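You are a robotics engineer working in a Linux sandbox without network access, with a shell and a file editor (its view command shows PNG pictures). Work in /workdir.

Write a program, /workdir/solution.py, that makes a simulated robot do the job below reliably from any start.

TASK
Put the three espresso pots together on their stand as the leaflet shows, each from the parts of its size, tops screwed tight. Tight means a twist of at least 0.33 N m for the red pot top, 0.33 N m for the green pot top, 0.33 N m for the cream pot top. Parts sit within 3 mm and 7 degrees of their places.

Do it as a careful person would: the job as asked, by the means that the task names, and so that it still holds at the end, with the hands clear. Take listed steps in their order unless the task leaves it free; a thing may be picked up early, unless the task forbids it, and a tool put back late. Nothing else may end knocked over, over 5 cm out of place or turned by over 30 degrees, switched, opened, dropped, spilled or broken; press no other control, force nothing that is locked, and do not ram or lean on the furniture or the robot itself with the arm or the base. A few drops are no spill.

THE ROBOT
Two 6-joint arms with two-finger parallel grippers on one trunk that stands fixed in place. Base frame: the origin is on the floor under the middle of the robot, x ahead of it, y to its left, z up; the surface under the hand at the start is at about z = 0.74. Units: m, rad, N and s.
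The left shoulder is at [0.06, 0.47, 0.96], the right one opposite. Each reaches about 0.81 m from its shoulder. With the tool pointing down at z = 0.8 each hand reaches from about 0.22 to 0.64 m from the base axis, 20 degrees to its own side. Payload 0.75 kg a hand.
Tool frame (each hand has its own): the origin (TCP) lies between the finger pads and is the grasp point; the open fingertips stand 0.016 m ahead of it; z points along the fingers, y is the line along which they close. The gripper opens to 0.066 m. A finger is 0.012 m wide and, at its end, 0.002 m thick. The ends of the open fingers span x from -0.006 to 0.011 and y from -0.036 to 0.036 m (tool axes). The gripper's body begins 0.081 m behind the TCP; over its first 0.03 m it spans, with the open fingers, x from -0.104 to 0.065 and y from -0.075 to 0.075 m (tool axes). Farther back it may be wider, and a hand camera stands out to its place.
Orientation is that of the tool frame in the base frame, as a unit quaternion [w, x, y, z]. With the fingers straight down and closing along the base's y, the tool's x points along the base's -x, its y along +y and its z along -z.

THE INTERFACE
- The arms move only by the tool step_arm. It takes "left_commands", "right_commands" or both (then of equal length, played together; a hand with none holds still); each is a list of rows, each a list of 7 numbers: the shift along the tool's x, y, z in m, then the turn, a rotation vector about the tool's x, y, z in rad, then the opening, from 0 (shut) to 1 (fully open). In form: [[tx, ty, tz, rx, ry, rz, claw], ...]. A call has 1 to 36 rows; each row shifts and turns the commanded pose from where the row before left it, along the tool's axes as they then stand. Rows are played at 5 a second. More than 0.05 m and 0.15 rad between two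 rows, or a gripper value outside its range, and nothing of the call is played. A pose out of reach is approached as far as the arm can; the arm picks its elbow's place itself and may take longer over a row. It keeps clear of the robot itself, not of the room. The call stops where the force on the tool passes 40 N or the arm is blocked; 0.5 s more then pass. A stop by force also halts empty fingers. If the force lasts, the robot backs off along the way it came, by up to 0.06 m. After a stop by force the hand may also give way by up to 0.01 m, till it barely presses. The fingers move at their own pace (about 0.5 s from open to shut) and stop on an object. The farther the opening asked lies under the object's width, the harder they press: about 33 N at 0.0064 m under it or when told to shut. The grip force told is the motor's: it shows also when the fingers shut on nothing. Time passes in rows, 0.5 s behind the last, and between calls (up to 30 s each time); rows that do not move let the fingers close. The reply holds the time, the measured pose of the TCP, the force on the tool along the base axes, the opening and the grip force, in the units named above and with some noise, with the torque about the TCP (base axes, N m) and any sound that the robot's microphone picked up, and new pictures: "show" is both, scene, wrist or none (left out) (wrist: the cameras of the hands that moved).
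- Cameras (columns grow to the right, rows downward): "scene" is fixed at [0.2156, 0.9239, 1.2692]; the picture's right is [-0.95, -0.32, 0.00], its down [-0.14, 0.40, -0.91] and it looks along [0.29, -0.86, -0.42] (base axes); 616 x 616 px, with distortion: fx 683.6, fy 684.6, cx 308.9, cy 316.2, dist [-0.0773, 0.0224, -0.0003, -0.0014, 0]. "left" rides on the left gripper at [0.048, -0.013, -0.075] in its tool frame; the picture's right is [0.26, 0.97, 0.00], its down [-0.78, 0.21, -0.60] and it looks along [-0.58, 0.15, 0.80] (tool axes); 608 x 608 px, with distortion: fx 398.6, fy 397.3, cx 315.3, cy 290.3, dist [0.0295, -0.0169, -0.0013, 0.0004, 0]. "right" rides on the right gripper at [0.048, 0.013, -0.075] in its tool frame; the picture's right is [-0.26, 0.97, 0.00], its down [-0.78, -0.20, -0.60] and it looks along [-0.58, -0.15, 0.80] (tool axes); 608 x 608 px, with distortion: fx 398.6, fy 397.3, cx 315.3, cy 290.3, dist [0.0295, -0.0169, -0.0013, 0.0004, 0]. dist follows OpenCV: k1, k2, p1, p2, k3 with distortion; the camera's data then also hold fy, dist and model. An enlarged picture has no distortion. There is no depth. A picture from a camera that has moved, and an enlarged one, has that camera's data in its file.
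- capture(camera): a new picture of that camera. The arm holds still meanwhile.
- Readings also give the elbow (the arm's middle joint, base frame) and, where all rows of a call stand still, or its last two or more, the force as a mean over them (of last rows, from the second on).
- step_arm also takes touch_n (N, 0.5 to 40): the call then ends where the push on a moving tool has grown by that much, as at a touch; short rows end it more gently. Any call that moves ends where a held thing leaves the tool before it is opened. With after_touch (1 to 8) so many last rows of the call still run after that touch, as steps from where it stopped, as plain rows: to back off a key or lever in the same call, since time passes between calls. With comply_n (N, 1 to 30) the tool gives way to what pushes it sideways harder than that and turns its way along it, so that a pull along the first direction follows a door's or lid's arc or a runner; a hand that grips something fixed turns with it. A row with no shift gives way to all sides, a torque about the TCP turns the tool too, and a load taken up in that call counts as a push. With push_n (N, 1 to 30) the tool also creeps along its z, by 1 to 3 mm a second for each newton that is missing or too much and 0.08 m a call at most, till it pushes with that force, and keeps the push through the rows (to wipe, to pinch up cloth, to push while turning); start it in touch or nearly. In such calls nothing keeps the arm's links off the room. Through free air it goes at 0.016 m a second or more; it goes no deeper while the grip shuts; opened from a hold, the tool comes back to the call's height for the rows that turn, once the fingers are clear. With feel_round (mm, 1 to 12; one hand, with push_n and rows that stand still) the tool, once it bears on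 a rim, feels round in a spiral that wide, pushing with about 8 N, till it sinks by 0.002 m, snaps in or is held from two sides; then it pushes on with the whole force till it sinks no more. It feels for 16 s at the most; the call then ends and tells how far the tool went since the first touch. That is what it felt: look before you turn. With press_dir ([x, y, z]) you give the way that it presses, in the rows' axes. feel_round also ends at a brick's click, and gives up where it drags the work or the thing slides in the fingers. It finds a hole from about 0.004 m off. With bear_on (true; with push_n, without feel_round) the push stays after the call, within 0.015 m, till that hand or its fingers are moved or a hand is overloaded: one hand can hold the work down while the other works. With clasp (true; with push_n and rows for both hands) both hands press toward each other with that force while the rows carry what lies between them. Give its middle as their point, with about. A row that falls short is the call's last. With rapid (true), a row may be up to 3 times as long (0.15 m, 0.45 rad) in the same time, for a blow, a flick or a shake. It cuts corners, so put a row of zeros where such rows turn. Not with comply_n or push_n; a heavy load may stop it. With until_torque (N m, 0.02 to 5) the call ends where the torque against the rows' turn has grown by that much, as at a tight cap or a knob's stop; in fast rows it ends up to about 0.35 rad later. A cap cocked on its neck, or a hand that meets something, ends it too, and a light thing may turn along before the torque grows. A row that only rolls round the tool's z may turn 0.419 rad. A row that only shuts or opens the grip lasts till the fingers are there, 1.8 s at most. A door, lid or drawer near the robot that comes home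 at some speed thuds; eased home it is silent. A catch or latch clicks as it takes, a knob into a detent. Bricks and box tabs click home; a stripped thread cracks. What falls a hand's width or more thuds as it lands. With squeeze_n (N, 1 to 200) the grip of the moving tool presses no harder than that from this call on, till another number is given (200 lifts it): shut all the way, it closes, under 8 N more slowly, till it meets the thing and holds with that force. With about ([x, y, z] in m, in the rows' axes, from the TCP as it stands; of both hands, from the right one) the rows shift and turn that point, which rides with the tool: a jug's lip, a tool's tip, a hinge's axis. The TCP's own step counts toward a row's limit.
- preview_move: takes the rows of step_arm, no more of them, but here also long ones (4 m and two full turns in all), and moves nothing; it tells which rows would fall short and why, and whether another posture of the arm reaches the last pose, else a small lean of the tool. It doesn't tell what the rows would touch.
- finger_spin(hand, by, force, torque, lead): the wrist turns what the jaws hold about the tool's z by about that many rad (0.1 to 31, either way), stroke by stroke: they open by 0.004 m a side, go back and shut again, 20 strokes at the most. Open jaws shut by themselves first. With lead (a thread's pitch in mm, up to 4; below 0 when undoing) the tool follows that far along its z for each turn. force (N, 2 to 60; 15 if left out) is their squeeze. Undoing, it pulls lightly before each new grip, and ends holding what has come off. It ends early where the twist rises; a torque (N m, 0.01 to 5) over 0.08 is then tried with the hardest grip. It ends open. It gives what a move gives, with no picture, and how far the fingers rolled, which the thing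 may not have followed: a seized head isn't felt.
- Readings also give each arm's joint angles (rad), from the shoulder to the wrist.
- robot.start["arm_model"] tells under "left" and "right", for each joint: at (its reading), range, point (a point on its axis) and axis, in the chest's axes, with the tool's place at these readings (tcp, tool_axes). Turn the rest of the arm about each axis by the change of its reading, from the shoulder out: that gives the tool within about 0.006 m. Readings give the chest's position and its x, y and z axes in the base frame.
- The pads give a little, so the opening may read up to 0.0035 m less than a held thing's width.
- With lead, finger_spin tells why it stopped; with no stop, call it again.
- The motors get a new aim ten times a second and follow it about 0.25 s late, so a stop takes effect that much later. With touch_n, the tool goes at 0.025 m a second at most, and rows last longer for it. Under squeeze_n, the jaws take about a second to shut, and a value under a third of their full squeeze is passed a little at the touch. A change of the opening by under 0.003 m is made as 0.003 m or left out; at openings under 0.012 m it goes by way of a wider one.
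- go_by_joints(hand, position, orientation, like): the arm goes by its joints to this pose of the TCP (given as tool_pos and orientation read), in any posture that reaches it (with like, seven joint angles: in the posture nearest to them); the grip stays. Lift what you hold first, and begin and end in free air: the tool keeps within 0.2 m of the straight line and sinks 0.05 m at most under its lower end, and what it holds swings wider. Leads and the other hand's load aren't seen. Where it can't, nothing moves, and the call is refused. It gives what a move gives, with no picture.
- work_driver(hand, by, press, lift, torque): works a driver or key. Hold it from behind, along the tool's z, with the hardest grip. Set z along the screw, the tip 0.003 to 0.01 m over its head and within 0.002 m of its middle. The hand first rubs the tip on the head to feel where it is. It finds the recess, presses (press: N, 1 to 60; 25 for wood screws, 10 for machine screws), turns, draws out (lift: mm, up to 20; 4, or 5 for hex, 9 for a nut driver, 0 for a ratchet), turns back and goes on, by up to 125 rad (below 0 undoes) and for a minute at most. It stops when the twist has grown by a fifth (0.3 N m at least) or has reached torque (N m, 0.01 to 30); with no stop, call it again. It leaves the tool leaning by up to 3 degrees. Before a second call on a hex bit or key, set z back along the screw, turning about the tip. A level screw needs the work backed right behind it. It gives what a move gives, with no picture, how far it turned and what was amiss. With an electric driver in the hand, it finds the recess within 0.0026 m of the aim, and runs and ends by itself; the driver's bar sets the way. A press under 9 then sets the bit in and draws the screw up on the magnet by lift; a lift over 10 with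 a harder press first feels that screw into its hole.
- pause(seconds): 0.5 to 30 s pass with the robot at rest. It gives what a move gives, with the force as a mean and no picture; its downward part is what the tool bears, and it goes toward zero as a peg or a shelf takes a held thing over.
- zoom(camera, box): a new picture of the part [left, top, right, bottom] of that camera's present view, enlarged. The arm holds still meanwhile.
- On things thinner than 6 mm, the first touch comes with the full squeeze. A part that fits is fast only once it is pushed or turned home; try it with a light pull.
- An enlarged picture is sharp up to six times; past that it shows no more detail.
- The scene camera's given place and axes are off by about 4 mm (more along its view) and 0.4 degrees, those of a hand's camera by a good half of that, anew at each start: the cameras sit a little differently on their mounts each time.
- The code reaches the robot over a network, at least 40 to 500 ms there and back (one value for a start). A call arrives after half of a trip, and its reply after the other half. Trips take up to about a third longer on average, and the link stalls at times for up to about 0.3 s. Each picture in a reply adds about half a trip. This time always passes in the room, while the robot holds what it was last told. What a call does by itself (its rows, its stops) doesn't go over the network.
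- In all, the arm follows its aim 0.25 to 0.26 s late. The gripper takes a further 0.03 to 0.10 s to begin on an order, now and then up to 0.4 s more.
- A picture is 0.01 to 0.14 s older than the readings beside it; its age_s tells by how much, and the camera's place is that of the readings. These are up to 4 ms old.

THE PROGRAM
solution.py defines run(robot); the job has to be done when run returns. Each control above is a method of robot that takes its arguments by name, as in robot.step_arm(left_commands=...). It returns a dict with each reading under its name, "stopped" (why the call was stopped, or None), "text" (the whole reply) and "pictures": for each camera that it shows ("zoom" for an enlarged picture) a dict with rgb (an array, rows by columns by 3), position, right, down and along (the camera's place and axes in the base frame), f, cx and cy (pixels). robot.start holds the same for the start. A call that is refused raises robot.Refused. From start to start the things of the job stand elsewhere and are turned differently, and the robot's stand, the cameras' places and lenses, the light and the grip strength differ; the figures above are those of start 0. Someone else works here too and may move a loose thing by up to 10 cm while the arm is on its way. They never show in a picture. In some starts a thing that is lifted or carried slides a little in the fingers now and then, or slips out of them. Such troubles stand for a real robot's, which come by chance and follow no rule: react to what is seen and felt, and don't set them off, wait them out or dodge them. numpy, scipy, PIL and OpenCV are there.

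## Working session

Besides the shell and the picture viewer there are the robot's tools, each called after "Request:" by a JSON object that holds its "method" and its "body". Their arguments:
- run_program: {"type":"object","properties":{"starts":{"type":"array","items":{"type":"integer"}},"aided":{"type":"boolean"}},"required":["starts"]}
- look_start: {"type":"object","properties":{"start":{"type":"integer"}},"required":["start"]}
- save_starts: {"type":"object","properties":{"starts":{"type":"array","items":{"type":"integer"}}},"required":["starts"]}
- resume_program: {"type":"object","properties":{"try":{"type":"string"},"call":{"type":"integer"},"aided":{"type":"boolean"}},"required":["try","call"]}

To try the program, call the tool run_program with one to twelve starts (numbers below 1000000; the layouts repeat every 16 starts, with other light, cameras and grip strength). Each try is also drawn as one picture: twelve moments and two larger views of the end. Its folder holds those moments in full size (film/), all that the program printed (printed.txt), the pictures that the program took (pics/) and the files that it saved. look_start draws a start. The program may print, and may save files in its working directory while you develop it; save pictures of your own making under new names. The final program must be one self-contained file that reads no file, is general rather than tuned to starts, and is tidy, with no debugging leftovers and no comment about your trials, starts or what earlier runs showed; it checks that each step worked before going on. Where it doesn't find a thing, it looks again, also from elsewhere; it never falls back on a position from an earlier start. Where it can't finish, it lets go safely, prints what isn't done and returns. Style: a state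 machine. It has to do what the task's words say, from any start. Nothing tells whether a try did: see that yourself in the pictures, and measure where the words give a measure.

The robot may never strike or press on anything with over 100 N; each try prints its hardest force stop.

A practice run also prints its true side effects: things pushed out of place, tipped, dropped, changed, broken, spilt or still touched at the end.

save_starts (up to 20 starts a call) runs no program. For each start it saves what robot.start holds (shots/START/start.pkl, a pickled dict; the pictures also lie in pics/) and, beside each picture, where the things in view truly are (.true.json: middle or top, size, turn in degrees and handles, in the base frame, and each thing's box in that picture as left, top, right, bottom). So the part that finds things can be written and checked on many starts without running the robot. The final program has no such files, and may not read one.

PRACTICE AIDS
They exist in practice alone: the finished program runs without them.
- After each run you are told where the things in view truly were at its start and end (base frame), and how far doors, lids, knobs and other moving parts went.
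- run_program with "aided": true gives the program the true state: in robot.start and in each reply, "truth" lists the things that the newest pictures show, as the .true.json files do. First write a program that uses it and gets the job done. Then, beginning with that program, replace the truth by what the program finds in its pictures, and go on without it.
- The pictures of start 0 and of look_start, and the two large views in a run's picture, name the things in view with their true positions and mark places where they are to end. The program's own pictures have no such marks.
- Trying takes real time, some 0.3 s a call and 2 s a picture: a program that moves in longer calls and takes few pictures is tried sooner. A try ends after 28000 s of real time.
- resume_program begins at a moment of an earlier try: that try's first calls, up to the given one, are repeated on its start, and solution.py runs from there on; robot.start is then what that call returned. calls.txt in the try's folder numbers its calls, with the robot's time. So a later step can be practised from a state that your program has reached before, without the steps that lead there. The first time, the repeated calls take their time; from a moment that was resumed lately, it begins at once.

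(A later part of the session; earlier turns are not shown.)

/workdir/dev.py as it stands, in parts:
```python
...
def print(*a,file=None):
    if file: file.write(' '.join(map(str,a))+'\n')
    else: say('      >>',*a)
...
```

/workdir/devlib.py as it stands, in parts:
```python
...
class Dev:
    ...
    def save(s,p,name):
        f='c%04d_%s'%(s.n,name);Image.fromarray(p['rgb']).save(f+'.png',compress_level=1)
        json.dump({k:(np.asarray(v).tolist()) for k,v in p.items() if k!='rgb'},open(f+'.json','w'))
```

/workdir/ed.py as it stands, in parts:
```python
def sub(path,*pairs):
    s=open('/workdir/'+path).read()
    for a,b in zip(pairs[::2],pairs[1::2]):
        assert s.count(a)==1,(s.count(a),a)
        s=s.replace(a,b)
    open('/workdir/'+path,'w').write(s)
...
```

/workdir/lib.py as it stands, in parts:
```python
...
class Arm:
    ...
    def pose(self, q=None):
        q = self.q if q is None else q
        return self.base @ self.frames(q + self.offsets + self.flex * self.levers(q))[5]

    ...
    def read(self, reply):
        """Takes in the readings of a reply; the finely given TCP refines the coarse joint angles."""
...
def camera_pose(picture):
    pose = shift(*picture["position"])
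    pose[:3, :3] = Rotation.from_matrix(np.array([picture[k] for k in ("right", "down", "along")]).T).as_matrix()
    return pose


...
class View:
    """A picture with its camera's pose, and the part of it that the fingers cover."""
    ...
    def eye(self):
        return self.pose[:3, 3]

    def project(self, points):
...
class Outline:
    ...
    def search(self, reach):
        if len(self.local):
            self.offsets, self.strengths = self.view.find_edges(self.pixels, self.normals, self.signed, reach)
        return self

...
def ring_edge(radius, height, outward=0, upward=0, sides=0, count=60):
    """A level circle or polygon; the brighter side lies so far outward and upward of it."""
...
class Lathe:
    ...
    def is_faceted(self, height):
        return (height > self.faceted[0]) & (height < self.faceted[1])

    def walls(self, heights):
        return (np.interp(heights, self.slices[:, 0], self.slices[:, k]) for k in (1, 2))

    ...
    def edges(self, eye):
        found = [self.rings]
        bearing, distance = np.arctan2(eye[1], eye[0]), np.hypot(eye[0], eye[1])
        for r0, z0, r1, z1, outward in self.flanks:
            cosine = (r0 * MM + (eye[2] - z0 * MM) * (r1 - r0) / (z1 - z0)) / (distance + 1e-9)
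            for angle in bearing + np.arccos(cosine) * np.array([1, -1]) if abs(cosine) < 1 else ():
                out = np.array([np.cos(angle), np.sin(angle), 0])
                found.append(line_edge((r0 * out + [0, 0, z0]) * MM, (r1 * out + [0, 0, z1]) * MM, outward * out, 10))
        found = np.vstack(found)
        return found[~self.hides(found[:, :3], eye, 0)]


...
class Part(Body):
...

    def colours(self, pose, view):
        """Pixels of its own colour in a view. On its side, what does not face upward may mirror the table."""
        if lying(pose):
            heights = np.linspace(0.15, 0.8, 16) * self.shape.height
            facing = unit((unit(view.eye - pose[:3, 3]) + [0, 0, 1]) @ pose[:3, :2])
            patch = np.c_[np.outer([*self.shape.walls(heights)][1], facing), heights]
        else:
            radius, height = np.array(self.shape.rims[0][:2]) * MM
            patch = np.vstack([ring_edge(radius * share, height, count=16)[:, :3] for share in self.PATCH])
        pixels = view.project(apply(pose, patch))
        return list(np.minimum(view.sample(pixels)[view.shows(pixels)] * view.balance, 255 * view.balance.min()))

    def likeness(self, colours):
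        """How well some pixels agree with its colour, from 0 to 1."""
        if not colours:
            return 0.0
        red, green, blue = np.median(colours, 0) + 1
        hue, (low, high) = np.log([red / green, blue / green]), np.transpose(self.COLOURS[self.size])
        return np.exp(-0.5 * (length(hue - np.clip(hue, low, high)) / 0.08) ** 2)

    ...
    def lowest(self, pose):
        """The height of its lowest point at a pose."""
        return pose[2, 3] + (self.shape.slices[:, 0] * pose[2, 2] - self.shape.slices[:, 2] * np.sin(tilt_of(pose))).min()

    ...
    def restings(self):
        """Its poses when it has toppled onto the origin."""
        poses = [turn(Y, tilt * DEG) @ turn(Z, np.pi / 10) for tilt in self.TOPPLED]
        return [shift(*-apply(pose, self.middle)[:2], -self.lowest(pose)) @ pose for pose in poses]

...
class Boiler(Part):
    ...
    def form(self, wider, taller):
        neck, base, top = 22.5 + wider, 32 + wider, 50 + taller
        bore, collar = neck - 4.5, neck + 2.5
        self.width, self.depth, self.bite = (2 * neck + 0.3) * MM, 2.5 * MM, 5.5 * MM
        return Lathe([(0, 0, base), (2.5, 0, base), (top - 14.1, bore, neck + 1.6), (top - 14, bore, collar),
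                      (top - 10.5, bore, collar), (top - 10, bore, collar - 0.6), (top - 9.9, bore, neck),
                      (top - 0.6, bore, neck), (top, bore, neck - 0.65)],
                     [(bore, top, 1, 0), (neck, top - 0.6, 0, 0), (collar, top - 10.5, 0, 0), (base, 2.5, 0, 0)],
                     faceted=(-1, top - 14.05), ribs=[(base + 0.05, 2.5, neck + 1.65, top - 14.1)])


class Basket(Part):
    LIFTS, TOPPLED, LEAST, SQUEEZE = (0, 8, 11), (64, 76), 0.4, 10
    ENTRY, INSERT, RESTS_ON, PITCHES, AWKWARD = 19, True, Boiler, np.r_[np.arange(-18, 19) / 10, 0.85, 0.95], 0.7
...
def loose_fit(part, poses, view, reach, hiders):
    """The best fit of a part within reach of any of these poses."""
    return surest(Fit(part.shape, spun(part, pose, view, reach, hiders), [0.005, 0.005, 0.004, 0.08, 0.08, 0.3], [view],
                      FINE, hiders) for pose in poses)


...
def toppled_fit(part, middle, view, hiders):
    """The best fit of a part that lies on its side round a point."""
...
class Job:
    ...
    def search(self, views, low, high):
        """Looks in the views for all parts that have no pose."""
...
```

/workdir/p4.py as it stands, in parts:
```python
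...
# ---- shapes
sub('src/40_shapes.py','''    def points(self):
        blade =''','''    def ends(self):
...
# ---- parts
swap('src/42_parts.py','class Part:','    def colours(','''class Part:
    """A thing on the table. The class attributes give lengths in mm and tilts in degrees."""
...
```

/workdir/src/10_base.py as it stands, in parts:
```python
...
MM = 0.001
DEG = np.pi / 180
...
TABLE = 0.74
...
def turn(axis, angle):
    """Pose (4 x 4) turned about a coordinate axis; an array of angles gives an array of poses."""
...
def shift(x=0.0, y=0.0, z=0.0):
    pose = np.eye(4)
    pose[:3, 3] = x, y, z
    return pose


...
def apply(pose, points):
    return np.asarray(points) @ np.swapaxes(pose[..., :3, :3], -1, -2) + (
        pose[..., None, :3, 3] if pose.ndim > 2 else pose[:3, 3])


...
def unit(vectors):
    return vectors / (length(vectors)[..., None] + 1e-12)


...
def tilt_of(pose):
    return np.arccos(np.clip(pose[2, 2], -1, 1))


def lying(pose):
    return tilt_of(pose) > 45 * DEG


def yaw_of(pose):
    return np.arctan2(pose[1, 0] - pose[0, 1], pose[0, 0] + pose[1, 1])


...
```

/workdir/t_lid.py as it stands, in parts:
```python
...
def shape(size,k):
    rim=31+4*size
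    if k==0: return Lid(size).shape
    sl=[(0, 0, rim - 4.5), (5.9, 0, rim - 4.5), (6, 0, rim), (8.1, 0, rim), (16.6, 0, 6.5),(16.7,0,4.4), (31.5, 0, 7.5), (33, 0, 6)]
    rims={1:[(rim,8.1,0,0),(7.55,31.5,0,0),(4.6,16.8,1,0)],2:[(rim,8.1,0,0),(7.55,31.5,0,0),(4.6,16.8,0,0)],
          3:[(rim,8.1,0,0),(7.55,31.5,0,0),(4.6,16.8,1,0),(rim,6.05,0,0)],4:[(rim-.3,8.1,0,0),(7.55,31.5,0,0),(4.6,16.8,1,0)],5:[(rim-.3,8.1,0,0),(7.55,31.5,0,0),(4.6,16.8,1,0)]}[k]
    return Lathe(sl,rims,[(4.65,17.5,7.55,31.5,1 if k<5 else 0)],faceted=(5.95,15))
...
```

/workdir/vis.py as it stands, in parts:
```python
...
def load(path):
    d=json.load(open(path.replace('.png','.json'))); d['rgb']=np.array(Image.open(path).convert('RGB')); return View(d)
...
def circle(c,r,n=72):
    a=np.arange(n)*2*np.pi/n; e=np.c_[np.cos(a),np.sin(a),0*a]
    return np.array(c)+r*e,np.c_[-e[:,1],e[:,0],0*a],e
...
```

View /workdir/v/end0.png

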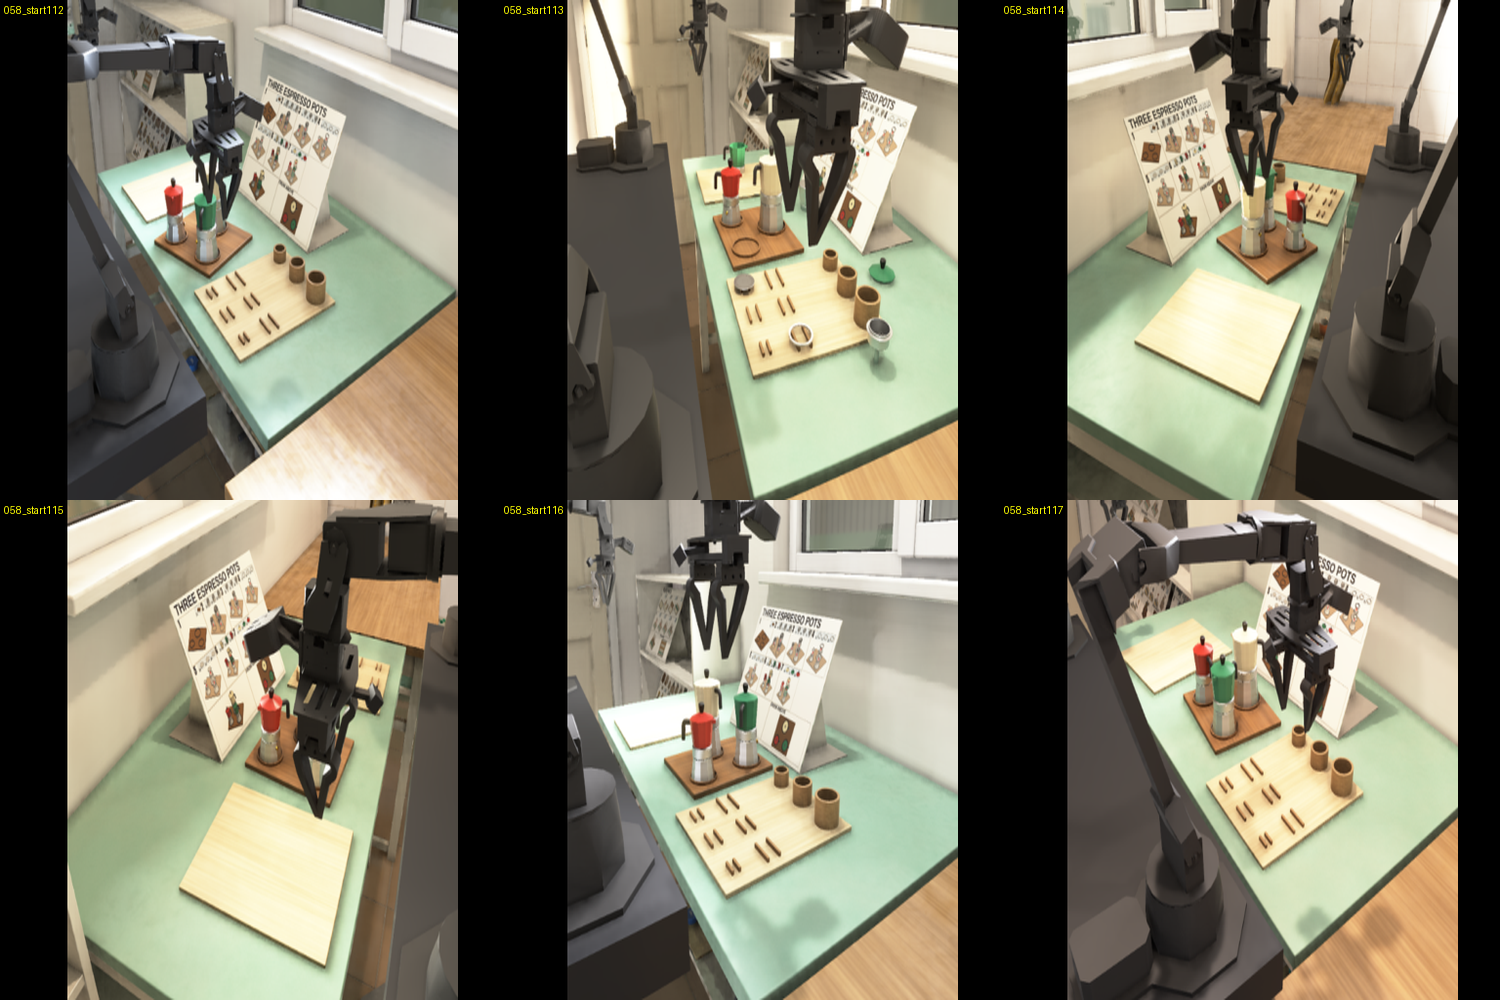

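View /workdir/v/end1.png

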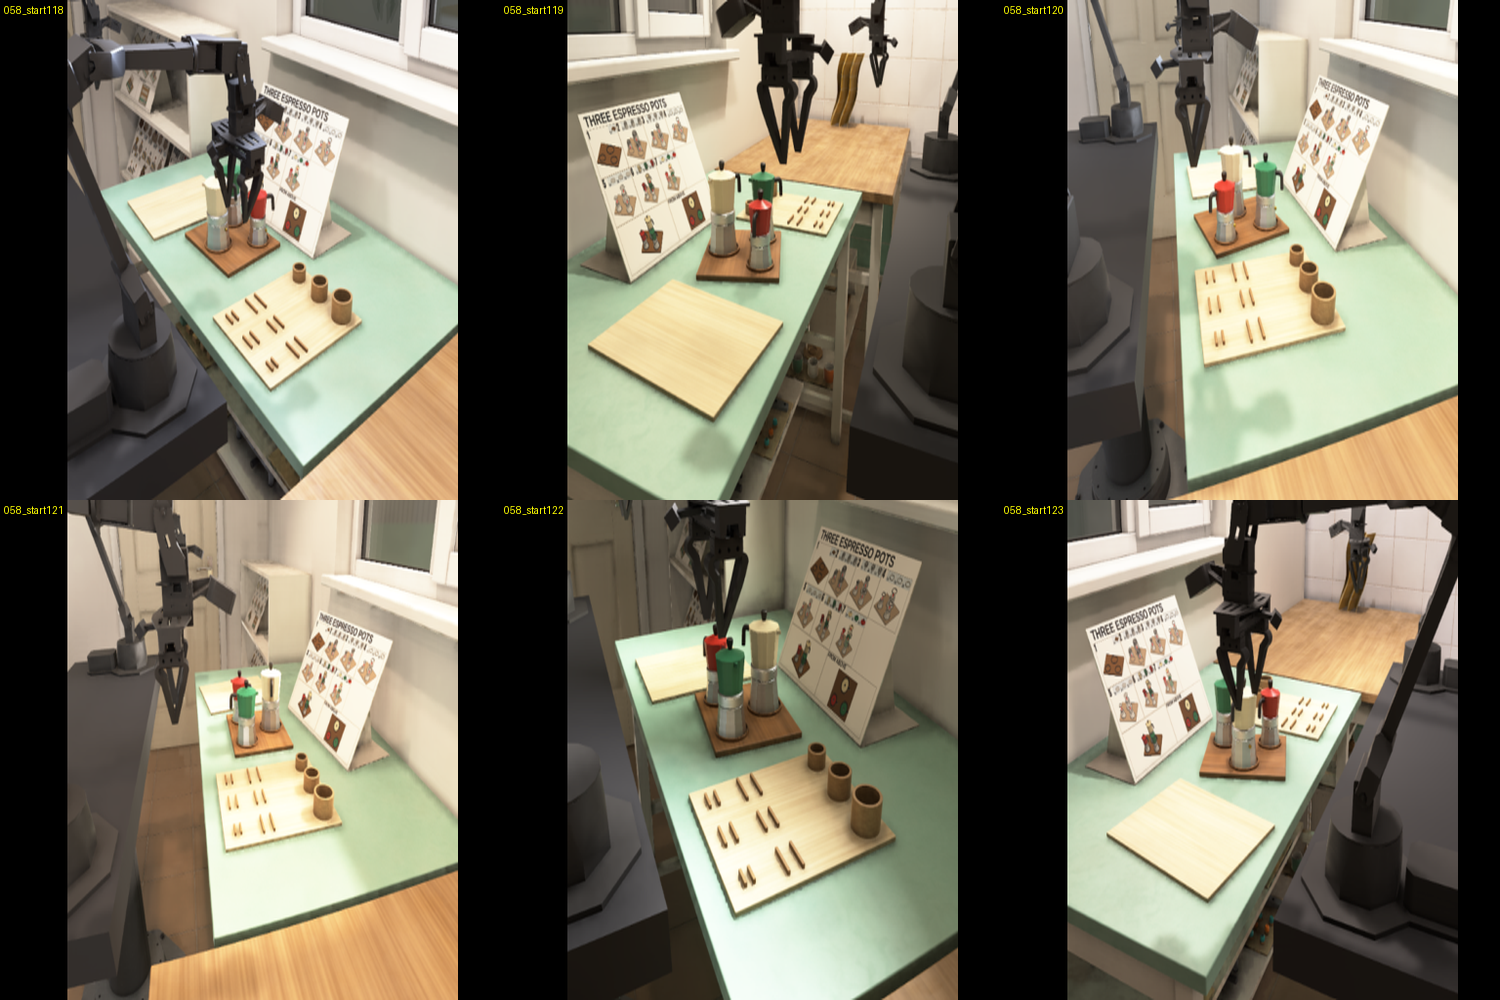

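```bash
cd /workdir; python3 - <<'E'
from PIL import Image, ImageDraw
import glob
r='runs/058_start113/pics/'
def sheet(names,out,c=4,s=375):
  sh=Image.new('RGB',(c*s,s*((len(names)+c-1)//c)))
  for i,n in enumerate(names):
    f=glob.glob(r+'%03d_*.png'%n)[0]; im=Image.open(f).convert('RGB').resize((s,s),Image.LANCZOS); ImageDraw.Draw(im).text((4,4),f.split('/')[-1],fill=(255,0,0)); sh.paste(im,(s*(i%c),s*(i//c)))
  sh.save(out)
sheet([129,144,146,148,161,164,166,170,229,231,233,235],'v/a.png')
E
sed -n 108,122p runs/058_start113/calls.txt; cat runs/058_start113/pics/146_left.json
```

```text
108 178.5 s zoom
109 180.6 s step_arm
110 181.4 s step_arm
111 182.1 s step_arm
112 182.9 s step_arm
113 184.2 s step_arm
114 185.0 s step_arm
115 186.2 s step_arm
116 187.5 s step_arm
117 191.0 s step_arm
118 192.6 s pause
119 193.3 s go_by_joints
120 194.7 s step_arm
121 196.7 s step_arm
122 196.7 s capture
{"position": [0.5103, 0.2716, 1.0448], "right": [-0.1174, 0.992, 0.0462], "down": [0.8088, 0.0685, 0.584], "along": [0.5762, 0.1059, -0.8104], "f": 398.6, "cx": 315.3, "cy": 290.3, "fy": 397.3, "dist": [0.0295, -0.0169, -0.0013, 0.0004, 0], "model": "radial", "age_s": 0.107}
```

View /workdir/v/a.png

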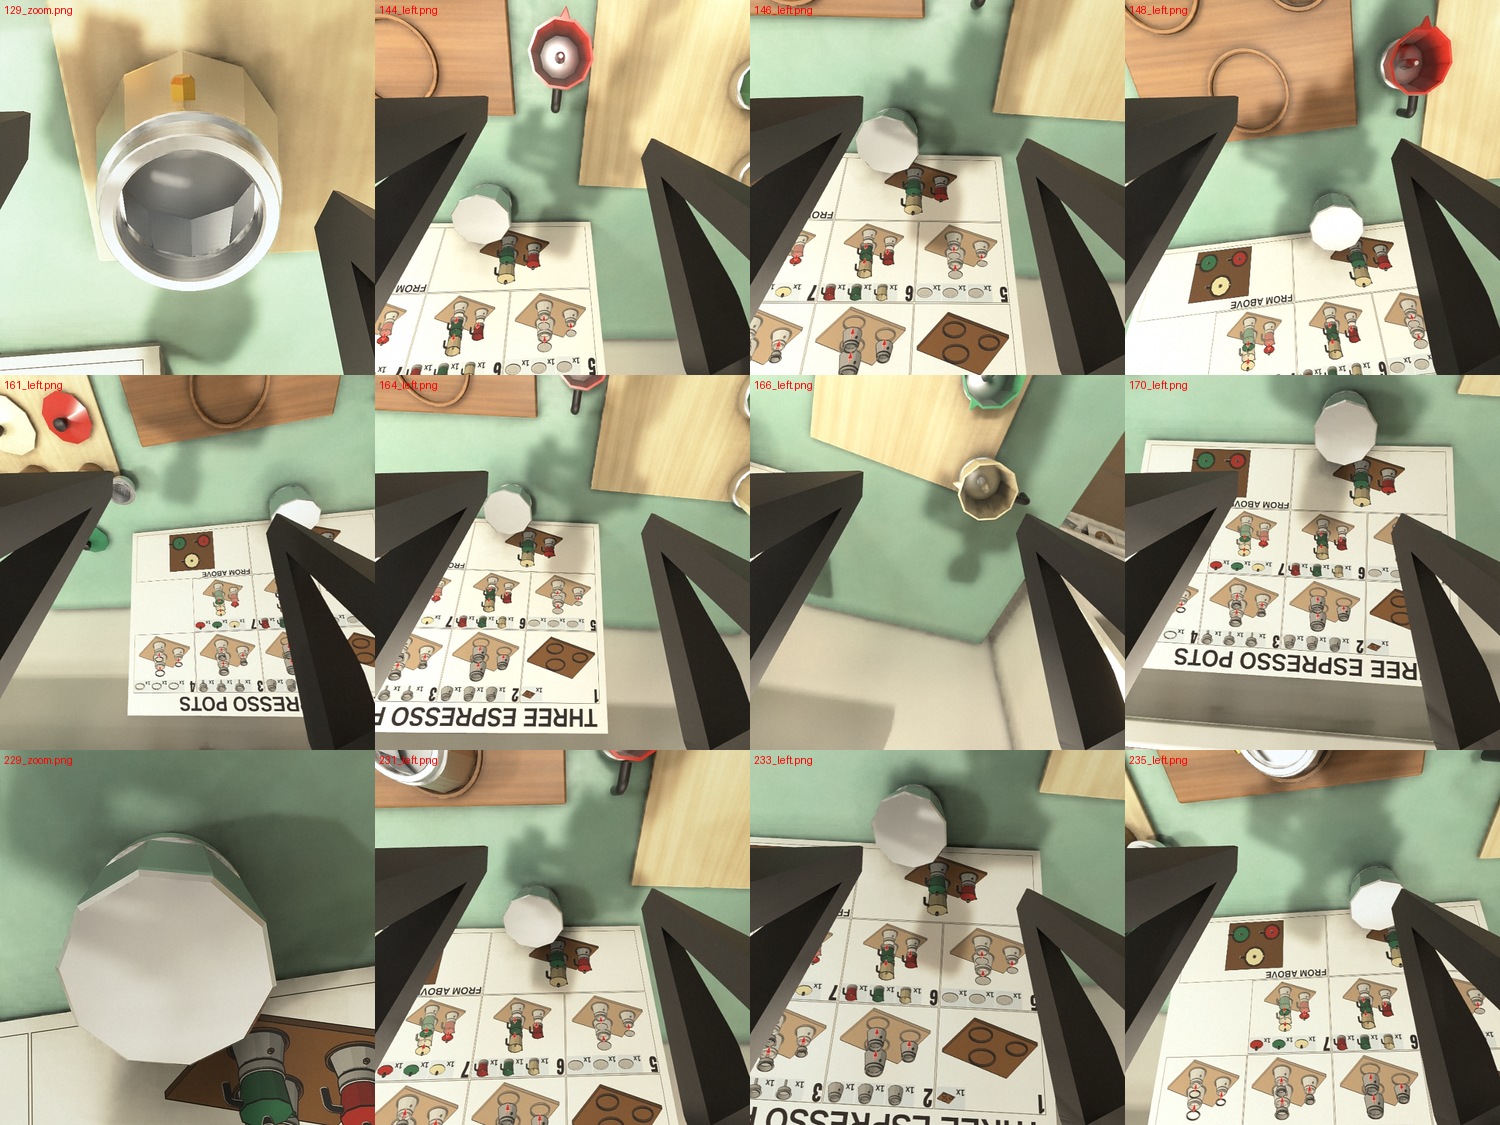

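```bash
cd /workdir; python3 - <<'E'
import glob,re,collections
cnt=collections.Counter(); n=0
for r in sorted(glob.glob('runs/0[3-5]*_start*')):
    try: L=open(r+'/dev.txt').read().split('\n')
    except: continue
    if len(L)<150: continue
    n+=1; cur=None
    for i,l in enumerate(L):
        m=re.search(r'== \w+ (\w+) (\w+)',l)
        if m: cur=m.group(1)+' '+m.group(2)
        if '>>' in l and ('left the tool' in l or 'slipped out' in l):
            nxt=[x.strip()[:110] for x in L[i+1:i+40] if 'examined' in x and cur in x or '>>' in x and cur in x][:2]
            print(r[5:],cur,nxt); cnt[cur.split()[1]]+=1
print(n,cnt)
E
cat dev.py | head -120
```

```text
048_start51 medium gasket []
049_start68 medium top ['examined 586 medium top n119 sup 0.78 [0.2, -0.5, 0.5] tilt 0.3', 'examined 617 medium top n124 sup 0.73 [0.1, -0.8, 1.2] tilt 0.3']
049_start69 small gasket ['examined 327 small gasket n120 sup 0.80 [-0.5, 0.7, -0.1] tilt 0.2', '>> The small gasket does not sit well.']
049_start69 large gasket ['>> The large gasket does not sit well.', 'examined 478 large gasket n43 sup 0.73 [0.8, -1.4, -3.7] tilt 0.8']
049_start72 medium disc ['examined 392 medium disc n60 sup 0.85 [0.6, 1.0, -0.1] tilt 0.2']
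049_start72 large disc ['examined 463 large disc n58 sup 0.84 [-0.1, 0.9, 1.6] tilt 0.3']
049_start74 small disc ['examined 364 small disc n60 sup 0.70 [-1.3, 0.7, 4.4] tilt 2.7']
049_start75 medium boiler ['examined 128 medium boiler n212 sup 0.56 [-0.9, -0.9, 2.4] tilt 9.0']
049_start76 medium boiler ['examined 128 medium boiler n218 sup 0.64 [-0.4, 0.1, 3.5] tilt 0.8']
050_start82 large lid ['examined 784 large lid n108 sup 0.83 [0.1, -0.0, 0.0] tilt 0.2']
050_start86 small basket ['>> No hand can take the small basket where it is seen.']
050_start88 small basket ['examined 305 small basket n165 sup 0.55 [0.2, 0.6, -0.5] tilt 64.2', 'examined 323 small basket n74 sup 0.26 [-15.3, 5.5, -0.3] tilt 10.7']
050_start88 large basket []
056_start100 large gasket ['examined 398 large gasket n72 sup 0.69 [-3.9, -1.7, 9.9] tilt 19.4', 'examined 400 large gasket n74 sup 0.61 [-4.1, -2.2, 10.4] tilt 19.5']
056_start100 large gasket []
056_start101 small boiler ['examined 99 small boiler n125 sup 0.59 [-0.4, 0.4, -0.2] tilt 98.6', 'examined 121 small boiler n188 sup 0.54 [-0.6, 4.4, -6.2] tilt 99.0']
056_start101 small boiler ['examined 121 small boiler n188 sup 0.54 [-0.6, 4.4, -6.2] tilt 99.0', 'examined 169 small boiler n186 sup 0.57 [1.2, 0.0, -0.3] tilt 1.2']
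056_start102 medium gasket ['examined 424 medium gasket n113 sup 0.77 [-0.1, -0.6, -1.5] tilt 0.6']
50 Counter({'gasket': 6, 'boiler': 4, 'disc': 3, 'basket': 3, 'top': 1, 'lid': 1})


import json as _json, pickle as _pickle, time as _time, traceback as _tb
np.set_printoptions(precision=4, suppress=True, linewidth=200)
SZ={'small':0,'medium':1,'large':2,'red':0,'green':1,'cream':2}
class Rec:
    """dev wrapper: logs calls and saves pictures under the call number"""
    def __init__(s, robot, n=0):
        s.robot=robot; s.n=n; s.start=robot.start; s.Refused=robot.Refused; s.log=open('log.jsonl','w'); s.truth={}
        s.note(robot.start)
    def note(s,r):
        for t in r.get('truth',[]) or []:
            w=t['name'].split()
            s.truth[(w[-1],SZ.get(w[0]))]=dict(t,n=s.n)
    def __getattr__(s,name):
        def call(**kw):
            s.n+=1
            r=getattr(s.robot,name)(**kw); s.note(r)
            d={k:v for k,v in r.items() if k not in('pictures','text','chest axes','chest position')}
            d.update(n=s.n,call=name,kw={k:(len(v) if 'commands' in k else v) for k,v in kw.items()})
            extra=[l for l in r.get('text','').split('\n') if l and not l.startswith(('left','right','chest','time'))]
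            if name not in('capture','zoom') and extra: d['text']=extra
            s.log.write(_json.dumps(d,default=str)+'\n'); s.log.flush()
            return r
        return call
def dump(name,obj): _pickle.dump(obj,open(name+'.pkl','wb'))
def savepic(robot,pic,name,**extra):
    d=dict(pic,**extra); d['rgb']=cv2.imencode('.png',pic['rgb'][...,::-1],[cv2.IMWRITE_PNG_COMPRESSION,1])[1].tobytes()
    dump('p%04d_%s'%(robot.n,name),d)
def mm(v): return np.round(np.asarray(v)*1e3,1).tolist()
def say(*a):
    with open('dev.txt','a') as f: print(*a,file=f)
def print(*a,file=None):
    if file: file.write(' '.join(map(str,a))+'\n')
    else: say('      >>',*a)
_send=Arm.send
def _logged(self,aims,**o):
    q0=self.q.copy()
    try: return _send(self,aims,**o)
    finally:
        with open('lag.jsonl','a') as f: f.write(_json.dumps([self.robot.n,self.side,len(aims),q0.tolist(),self.q.tolist(),self.aim.tolist(),0,self.rising.tolist(),self.opening])+'\n')
Arm.send=_logged
_view_of=Hand.view_of
def _saved(self,p):
    v=_view_of(self,p); v.n=self.robot.n
    if p is not self.lens: savepic(self.robot,p,self.side,side=self.side,q=self.q,opening=self.opening,pose=v.pose,tool=self.pose())
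    return v
Hand.view_of=_saved
class _P(_pickle.Pickler):
    def persistent_id(s,o):
        if isinstance(o,Rec): return 'robot'
        if isinstance(o,type) and globals().get(o.__name__) is o: return 'cls:'+o.__name__ if o.__module__==Job.__module__ or o in(Transfer,Strokes) else None
        if isinstance(o,np.ndarray) and o.shape==(608,608,3): return 'blank'
def checkpoint(robot,state,name=''):
    _P(open('ck%04d%s.pkl'%(robot.n,name),'wb')).dump((robot.n,robot.truth,state))
def restore(robot,path):
    class U(_pickle.Unpickler):
        def persistent_load(s,i): return robot if i=='robot' else np.zeros((608,608,3),np.uint8) if i=='blank' else globals()[i[4:]]
    robot.n,robot.truth,state=U(open('/workdir/runs/'+path,'rb')).load(); return state
def scenezoom(robot,at,r,name='scene'):
    p=robot.scene; v=View(p,camera_pose(p)); half=int(np.clip(r*v.scale(np.array(at)),51,300)); c,w=np.clip(v.project(np.array(at)),half,v.size-half).astype(int).tolist()
    Z_=robot.zoom(camera='scene',box=[c-half,w-half,c+half,w+half])['pictures']['zoom']
    cv2.imwrite('z%04d_%s.png'%(robot.n,name),Z_['rgb'][...,::-1])
_inch=Arm.inch
def _inch2(self,step,point,scale):
    a=apply(self.pose(),point); q=self.aim.copy(); _inch(self,step,point,scale)
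    with open('inch.txt','a') as f: print(self.robot.n,'want',mm(step[:3]),'got',mm(apply(self.pose(),point)-a),'dq',mm(self.aim-q),self.reply[self.side+'_force'],file=f)
Arm.inch=_inch2
_settle=Arm.settle
def _settle2(self,pose,point=(0,0,0),**k):
    n=self.robot.n; ok=_settle(self,pose,point,**k)
    if k.get('tries')==12: say('      settled',n,self.robot.n,ok,mm(-self.miss(pose,point)[:3]))
    elif not ok and k.get('tries')!=2: say('      unsettled',n,self.robot.n,mm(self.miss(pose,point)))
    return ok
Arm.settle=_settle2
_sink=Arm.sink
def _sink2(self,pose,point,**k):
    n=self.robot.n; left=_sink(self,pose,point,**k); say('      sink',n,self.robot.n,mm(-self.miss(pose,point)[:3]),'q',np.round(self.q,2)); return left
Arm.sink=_sink2
def _fitlog(name):
    f0=globals()[name]
    def f(part,view,*a):
        before=part.pose.copy(); fit=f0(part,view,*a); nm=getattr(part,'name','ring')
        if nm=='ring' and not isinstance(part.shape,Ring): return fit
        say('     ',name,getattr(view,'n',0),nm,'n%d sup %.2f'%(fit.count,fit.support),mm(between(before,fit.pose)[:3]),'tilt %.1f'%(tilt_of(fit.pose)/DEG))
        with open('fits.pkl','ab') as o: _pickle.dump((getattr(view,'n',0),name,nm,before,fit.pose,fit.support,[(x.local) for x in fit.outlines]),o)
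        return fit
    globals()[name]=f
for _n in('flat_fit','examined','held_fit','seat_fit','placed_fit'): _fitlog(_n)
def _true_offset(robot,job,part):
    T=robot.truth; k=(type(part).__name__.lower(),part.size)
    if k not in T: return ''
    t=T[k]; seat=job.room.seat_of(part)
    if part.RESTS_ON:
        u=T.get((part.RESTS_ON.__name__.lower(),part.size))
        if u is None: return ''
        ref=np.array(u['centre'])+[0,0,seat.shape.height/2+part.level]
    else:
        u=T['stand',None]; ref=apply(shift(*u['centre'][:2],TABLE)@turn(Z,u['yaw']*DEG),Stand.SEATS[part.size])
    return 'TRUE %s tilt %s yaw %s (%d)'%(mm(np.array(t['centre'])-[0,0,part.shape.height/2]-ref),t.get('tilt'),t.get('yaw'),t['n']-robot.n)
def pick(robot,names):
    if isinstance(names,str): return names
    def gap(nm):
        run,ck=nm.split('/'); n=int(ck[2:6]); d=[l for l in map(_json.loads,open('/workdir/runs/%s/log.jsonl'%run)) if l['n']<=n and 'left_tool_pos' in l][-1]
        return sum(length(np.subtract(d[k],robot.start[k])) for k in('left_tool_pos','right_tool_pos'))
    nm=min(names,key=gap); say('resume',nm,gap(nm)); return nm
RESUME=None; STOP_AT=None; HOOK=None; FZ=[]
_follow=Arm.follow
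def _follow2(self,*a,**k):
    _follow(self,*a,**k)
    if k.get('push'): Job.fz='%d/%d/%d'%(k['push'],self.reply[self.side+'_force'][2],self.force)
Arm.follow=_follow2; Job.fz=0
def run(robot):
    robot=Rec(robot); robot.scene=robot.start['pictures'].get('scene')
    job=restore(robot,pick(robot,RESUME)) if RESUME else Job(robot)
    if HOOK and HOOK(job): return
    last=None
    while job.state:
        state,t0=job.state,_time.process_time()
        if state!='stroke' or last!='stroke': checkpoint(robot,job,'_'+state)
```

```bash
cd /workdir; cat > ps.py <<'E'
"""ps.py RUN call call ... : the pictures that a tidy run took at (or after) these calls"""
import sys,glob
from PIL import Image, ImageDraw
def pics(run):
    calls=[l.split() for l in open(run+'/calls.txt')]
    shots=[int(c[0]) for c in calls if c[3] in('zoom','capture')]
    files=[f for f in sorted(glob.glob(run+'/pics/*.png'),key=lambda f:int(f.split('/')[-1].split('_')[0])) if not f.split('/')[-1].startswith('000')]
    assert len(files)==len(shots),(len(files),len(shots))
    return dict(zip(shots,files))
def pauses(run): return [int(l.split()[0]) for l in open(run+'/calls.txt') if 'pause' in l]
def sheet(items,out='v/a.png',c=5,s=300):
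    sh=Image.new('RGB',(c*s,s*((len(items)+c-1)//c)))
    for i,(lab,f) in enumerate(items):
        im=Image.open(f).convert('RGB').resize((s,s),Image.LANCZOS); ImageDraw.Draw(im).text((4,4),lab,fill=(255,0,0)); sh.paste(im,(s*(i%c),s*(i//c)))
    sh.save(out)
if __name__=='__main__':
    items=[]
    for a in sys.argv[1:]:
        if '_' in a: run='runs/'+a; P=pics(run); continue
        n=min(k for k in P if k>=int(a)); items.append((run[5:]+' %d'%n,P[n]))
    sheet(items)
E
python3 - <<'E'
from ps import *
items=[]
for r,k in (('058_start112',-1),('058_start116',-1),('058_start119',-1)):
    run='runs/'+r; P=pics(run); p=pauses(run); print(r,p)
    z=[n for n in P if n>p[k] and 'zoom' in P[n]][:5]
    items+=[(r+' %d'%n,P[n]) for n in z]
sheet(items)
E
```

```text
058_start112 [386, 469]
058_start116 [86, 384]
058_start119 [337, 371, 588]
```

View /workdir/v/a.png

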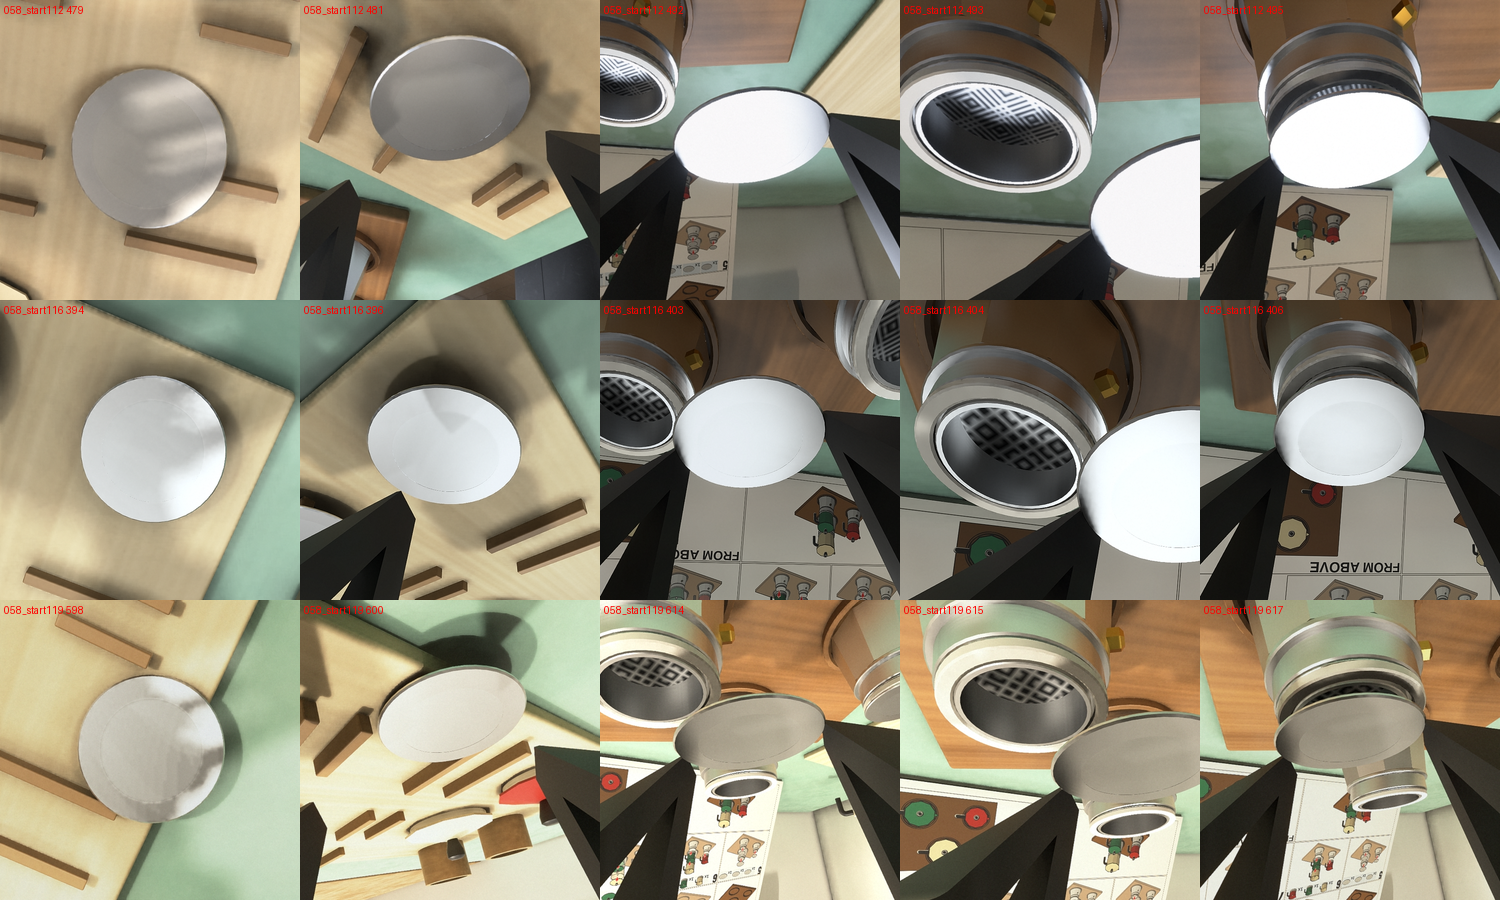

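```bash
cd /workdir; python3 - <<'E'
from ed import *
sub('src/10_base.py','''def yaw_of(pose):''','''def headlong(pose):
    return tilt_of(pose) > 160 * DEG


def yaw_of(pose):''')
sub('src/42_parts.py','''        """Its poses when it has toppled onto the origin."""
        poses = [turn(Y, tilt * DEG) @ turn(Z, np.pi / 10) for tilt in self.TOPPLED]
''','''        """Its poses when it has toppled onto the origin. Once it has been lost, it may also stand on its head."""
        tilts = self.TOPPLED + (180,) * (self.lost_at is not None)
        poses = [turn(Y, tilt * DEG) @ turn(Z, np.pi / 10) for tilt in tilts]
''')
sub('src/42_parts.py','''    def colours(self, pose, view):
        """Pixels of its own colour in a view. On its side, what does not face upward may mirror the table."""
        if lying(pose):
            heights = np.linspace(0.15, 0.8, 16) * self.shape.height
            facing = unit((unit(view.eye - pose[:3, 3]) + [0, 0, 1]) @ pose[:3, :2])
            patch = np.c_[np.outer([*self.shape.walls(heights)][1], facing), heights]
        else:
            radius, height = np.array(self.shape.rims[0][:2]) * MM
            patch = np.vstack([ring_edge(radius * share, height, count=16)[:, :3] for share in self.PATCH])
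        pixels = view.project(apply(pose, patch))
''','''    def patch(self, pose, eye):
        """Points of it that show its own colour to an eye. On its side, what does not face upward may mirror the table."""
        if lying(pose):
            heights = np.linspace(0.15, 0.8, 16) * self.shape.height
            facing = unit((unit(eye - pose[:3, 3]) + [0, 0, 1]) @ pose[:3, :2])
            return np.c_[np.outer([*self.shape.walls(heights)][1], facing), heights]
        radius, height = np.array(self.shape.rims[0][:2]) * MM
        return np.vstack([ring_edge(radius * share, height, count=16)[:, :3] for share in self.PATCH])

    def colours(self, pose, view):
        pixels = view.project(apply(pose, self.patch(pose, view.eye)))
''')
sub('src/42_parts.py','''                     faceted=(-1, top - 14.05), ribs=[(base + 0.05, 2.5, neck + 1.65, top - 14.1)])
''','''                     faceted=(-1, top - 14.05), ribs=[(base + 0.05, 2.5, neck + 1.65, top - 14.1)])

    def patch(self, pose, eye):
        return ring_edge(self.shape.radius / 2, 0, count=16)[:, :3] if headlong(pose) else super().patch(pose, eye)
''')
sub('src/40_shapes.py','''        bearing, distance = np.arctan2(eye[1], eye[0]), np.hypot(eye[0], eye[1])
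''','''        bearing, distance = np.arctan2(eye[1], eye[0]), np.hypot(eye[0], eye[1])
        if eye[Z] < -distance:
            found.append(ring_edge(self.slices[0, 2] - 0.4 * MM, 0, sides=10 * self.is_faceted(0)))
''')
E
./build.sh; cat > hd1.py <<'E'
from lib import *
import json,time,glob
from ps import pics
from PIL import Image
P=pics('runs/058_start113')
def view(n):
    f=P[n]; p=json.load(open(f[:-4]+'.json')); p['rgb']=np.array(Image.open(f).convert('RGB'))
    return View(p,camera_pose(p))
ims=[]
for n,px in ((200,(270,350)),(124,(222,235)),(122,(175,348)),(204,(260,122))):
    v=view(n); b=Boiler(1); b.lost_at=np.zeros(3)
    ray=v.pose[:3,:3]@np.r_[(np.array(px)-v.centre)/v.focal,1]; mid=v.eye+ray*(0.785-v.eye[2])/ray[2]
    t=time.time(); fit=toppled_fit(b,mid,v,[])
    print(n,fit.pose[:3,3].round(4),'tilt',round(tilt_of(fit.pose)/DEG,1),fit.count,round(fit.support,2),'like',b.likeness(b.colours(fit.pose,v)),'low',b.lowest(fit.pose),round(time.time()-t,1))
    for s in range(3):
        o=Boiler(s); o.lost_at=None; f2=toppled_fit(o,mid,v,[]); f3=loose_fit(o,[shift(*mid[:2],TABLE)],v,20*MM,[]); print('   other',s,round(f2.support,2),round(tilt_of(f2.pose)/DEG),round(f3.support,2))
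    im=v.rgb.copy()
    for u in v.project(apply(fit.pose,fit.outlines[0].local)): cv2.circle(im,(int(u[0]*16),int(u[1]*16)),18,(0,90,255),-1,cv2.LINE_AA,4)
    ims.append(im)
Image.fromarray(np.vstack([np.hstack(ims[:2]),np.hstack(ims[2:])])).save('v/a.png')
E
python3 hd1.py
```

```text
200 [0.6461 0.2333 0.7973] tilt 177.4 147 0.44 like 1.0 low 0.7382294005467007 3.4
   other 0 0.15 99 0.07
   other 1 0.18 101 0.09
   other 2 0.19 101 0.11
124 [0.6471 0.2338 0.7978] tilt 175.9 152 0.63 like 1.0 low 0.7380999212228458 2.9
   other 0 0.29 101 0.19
   other 1 0.34 101 0.19
   other 2 0.36 104 0.24
122 [0.649  0.238  0.7967] tilt 176.0 168 0.63 like 1.0 low 0.7370278890985844 3.0
   other 0 0.31 99 0.17
   other 1 0.4 105 0.22
   other 2 0.33 97 0.22
204 [0.6462 0.2297 0.7979] tilt 176.6 141 0.62 like 1.0 low 0.7384753343984767 3.1
   other 0 0.27 104 0.16
   other 1 0.3 103 0.14
   other 2 0.28 105 0.23
```

Request:
{"method": "save_starts", "body": {"starts": [113]}}

```text
shots/113: start.pkl, pics/000_scene.true.json, pics/000_right.true.json, pics/000_left.true.json
```

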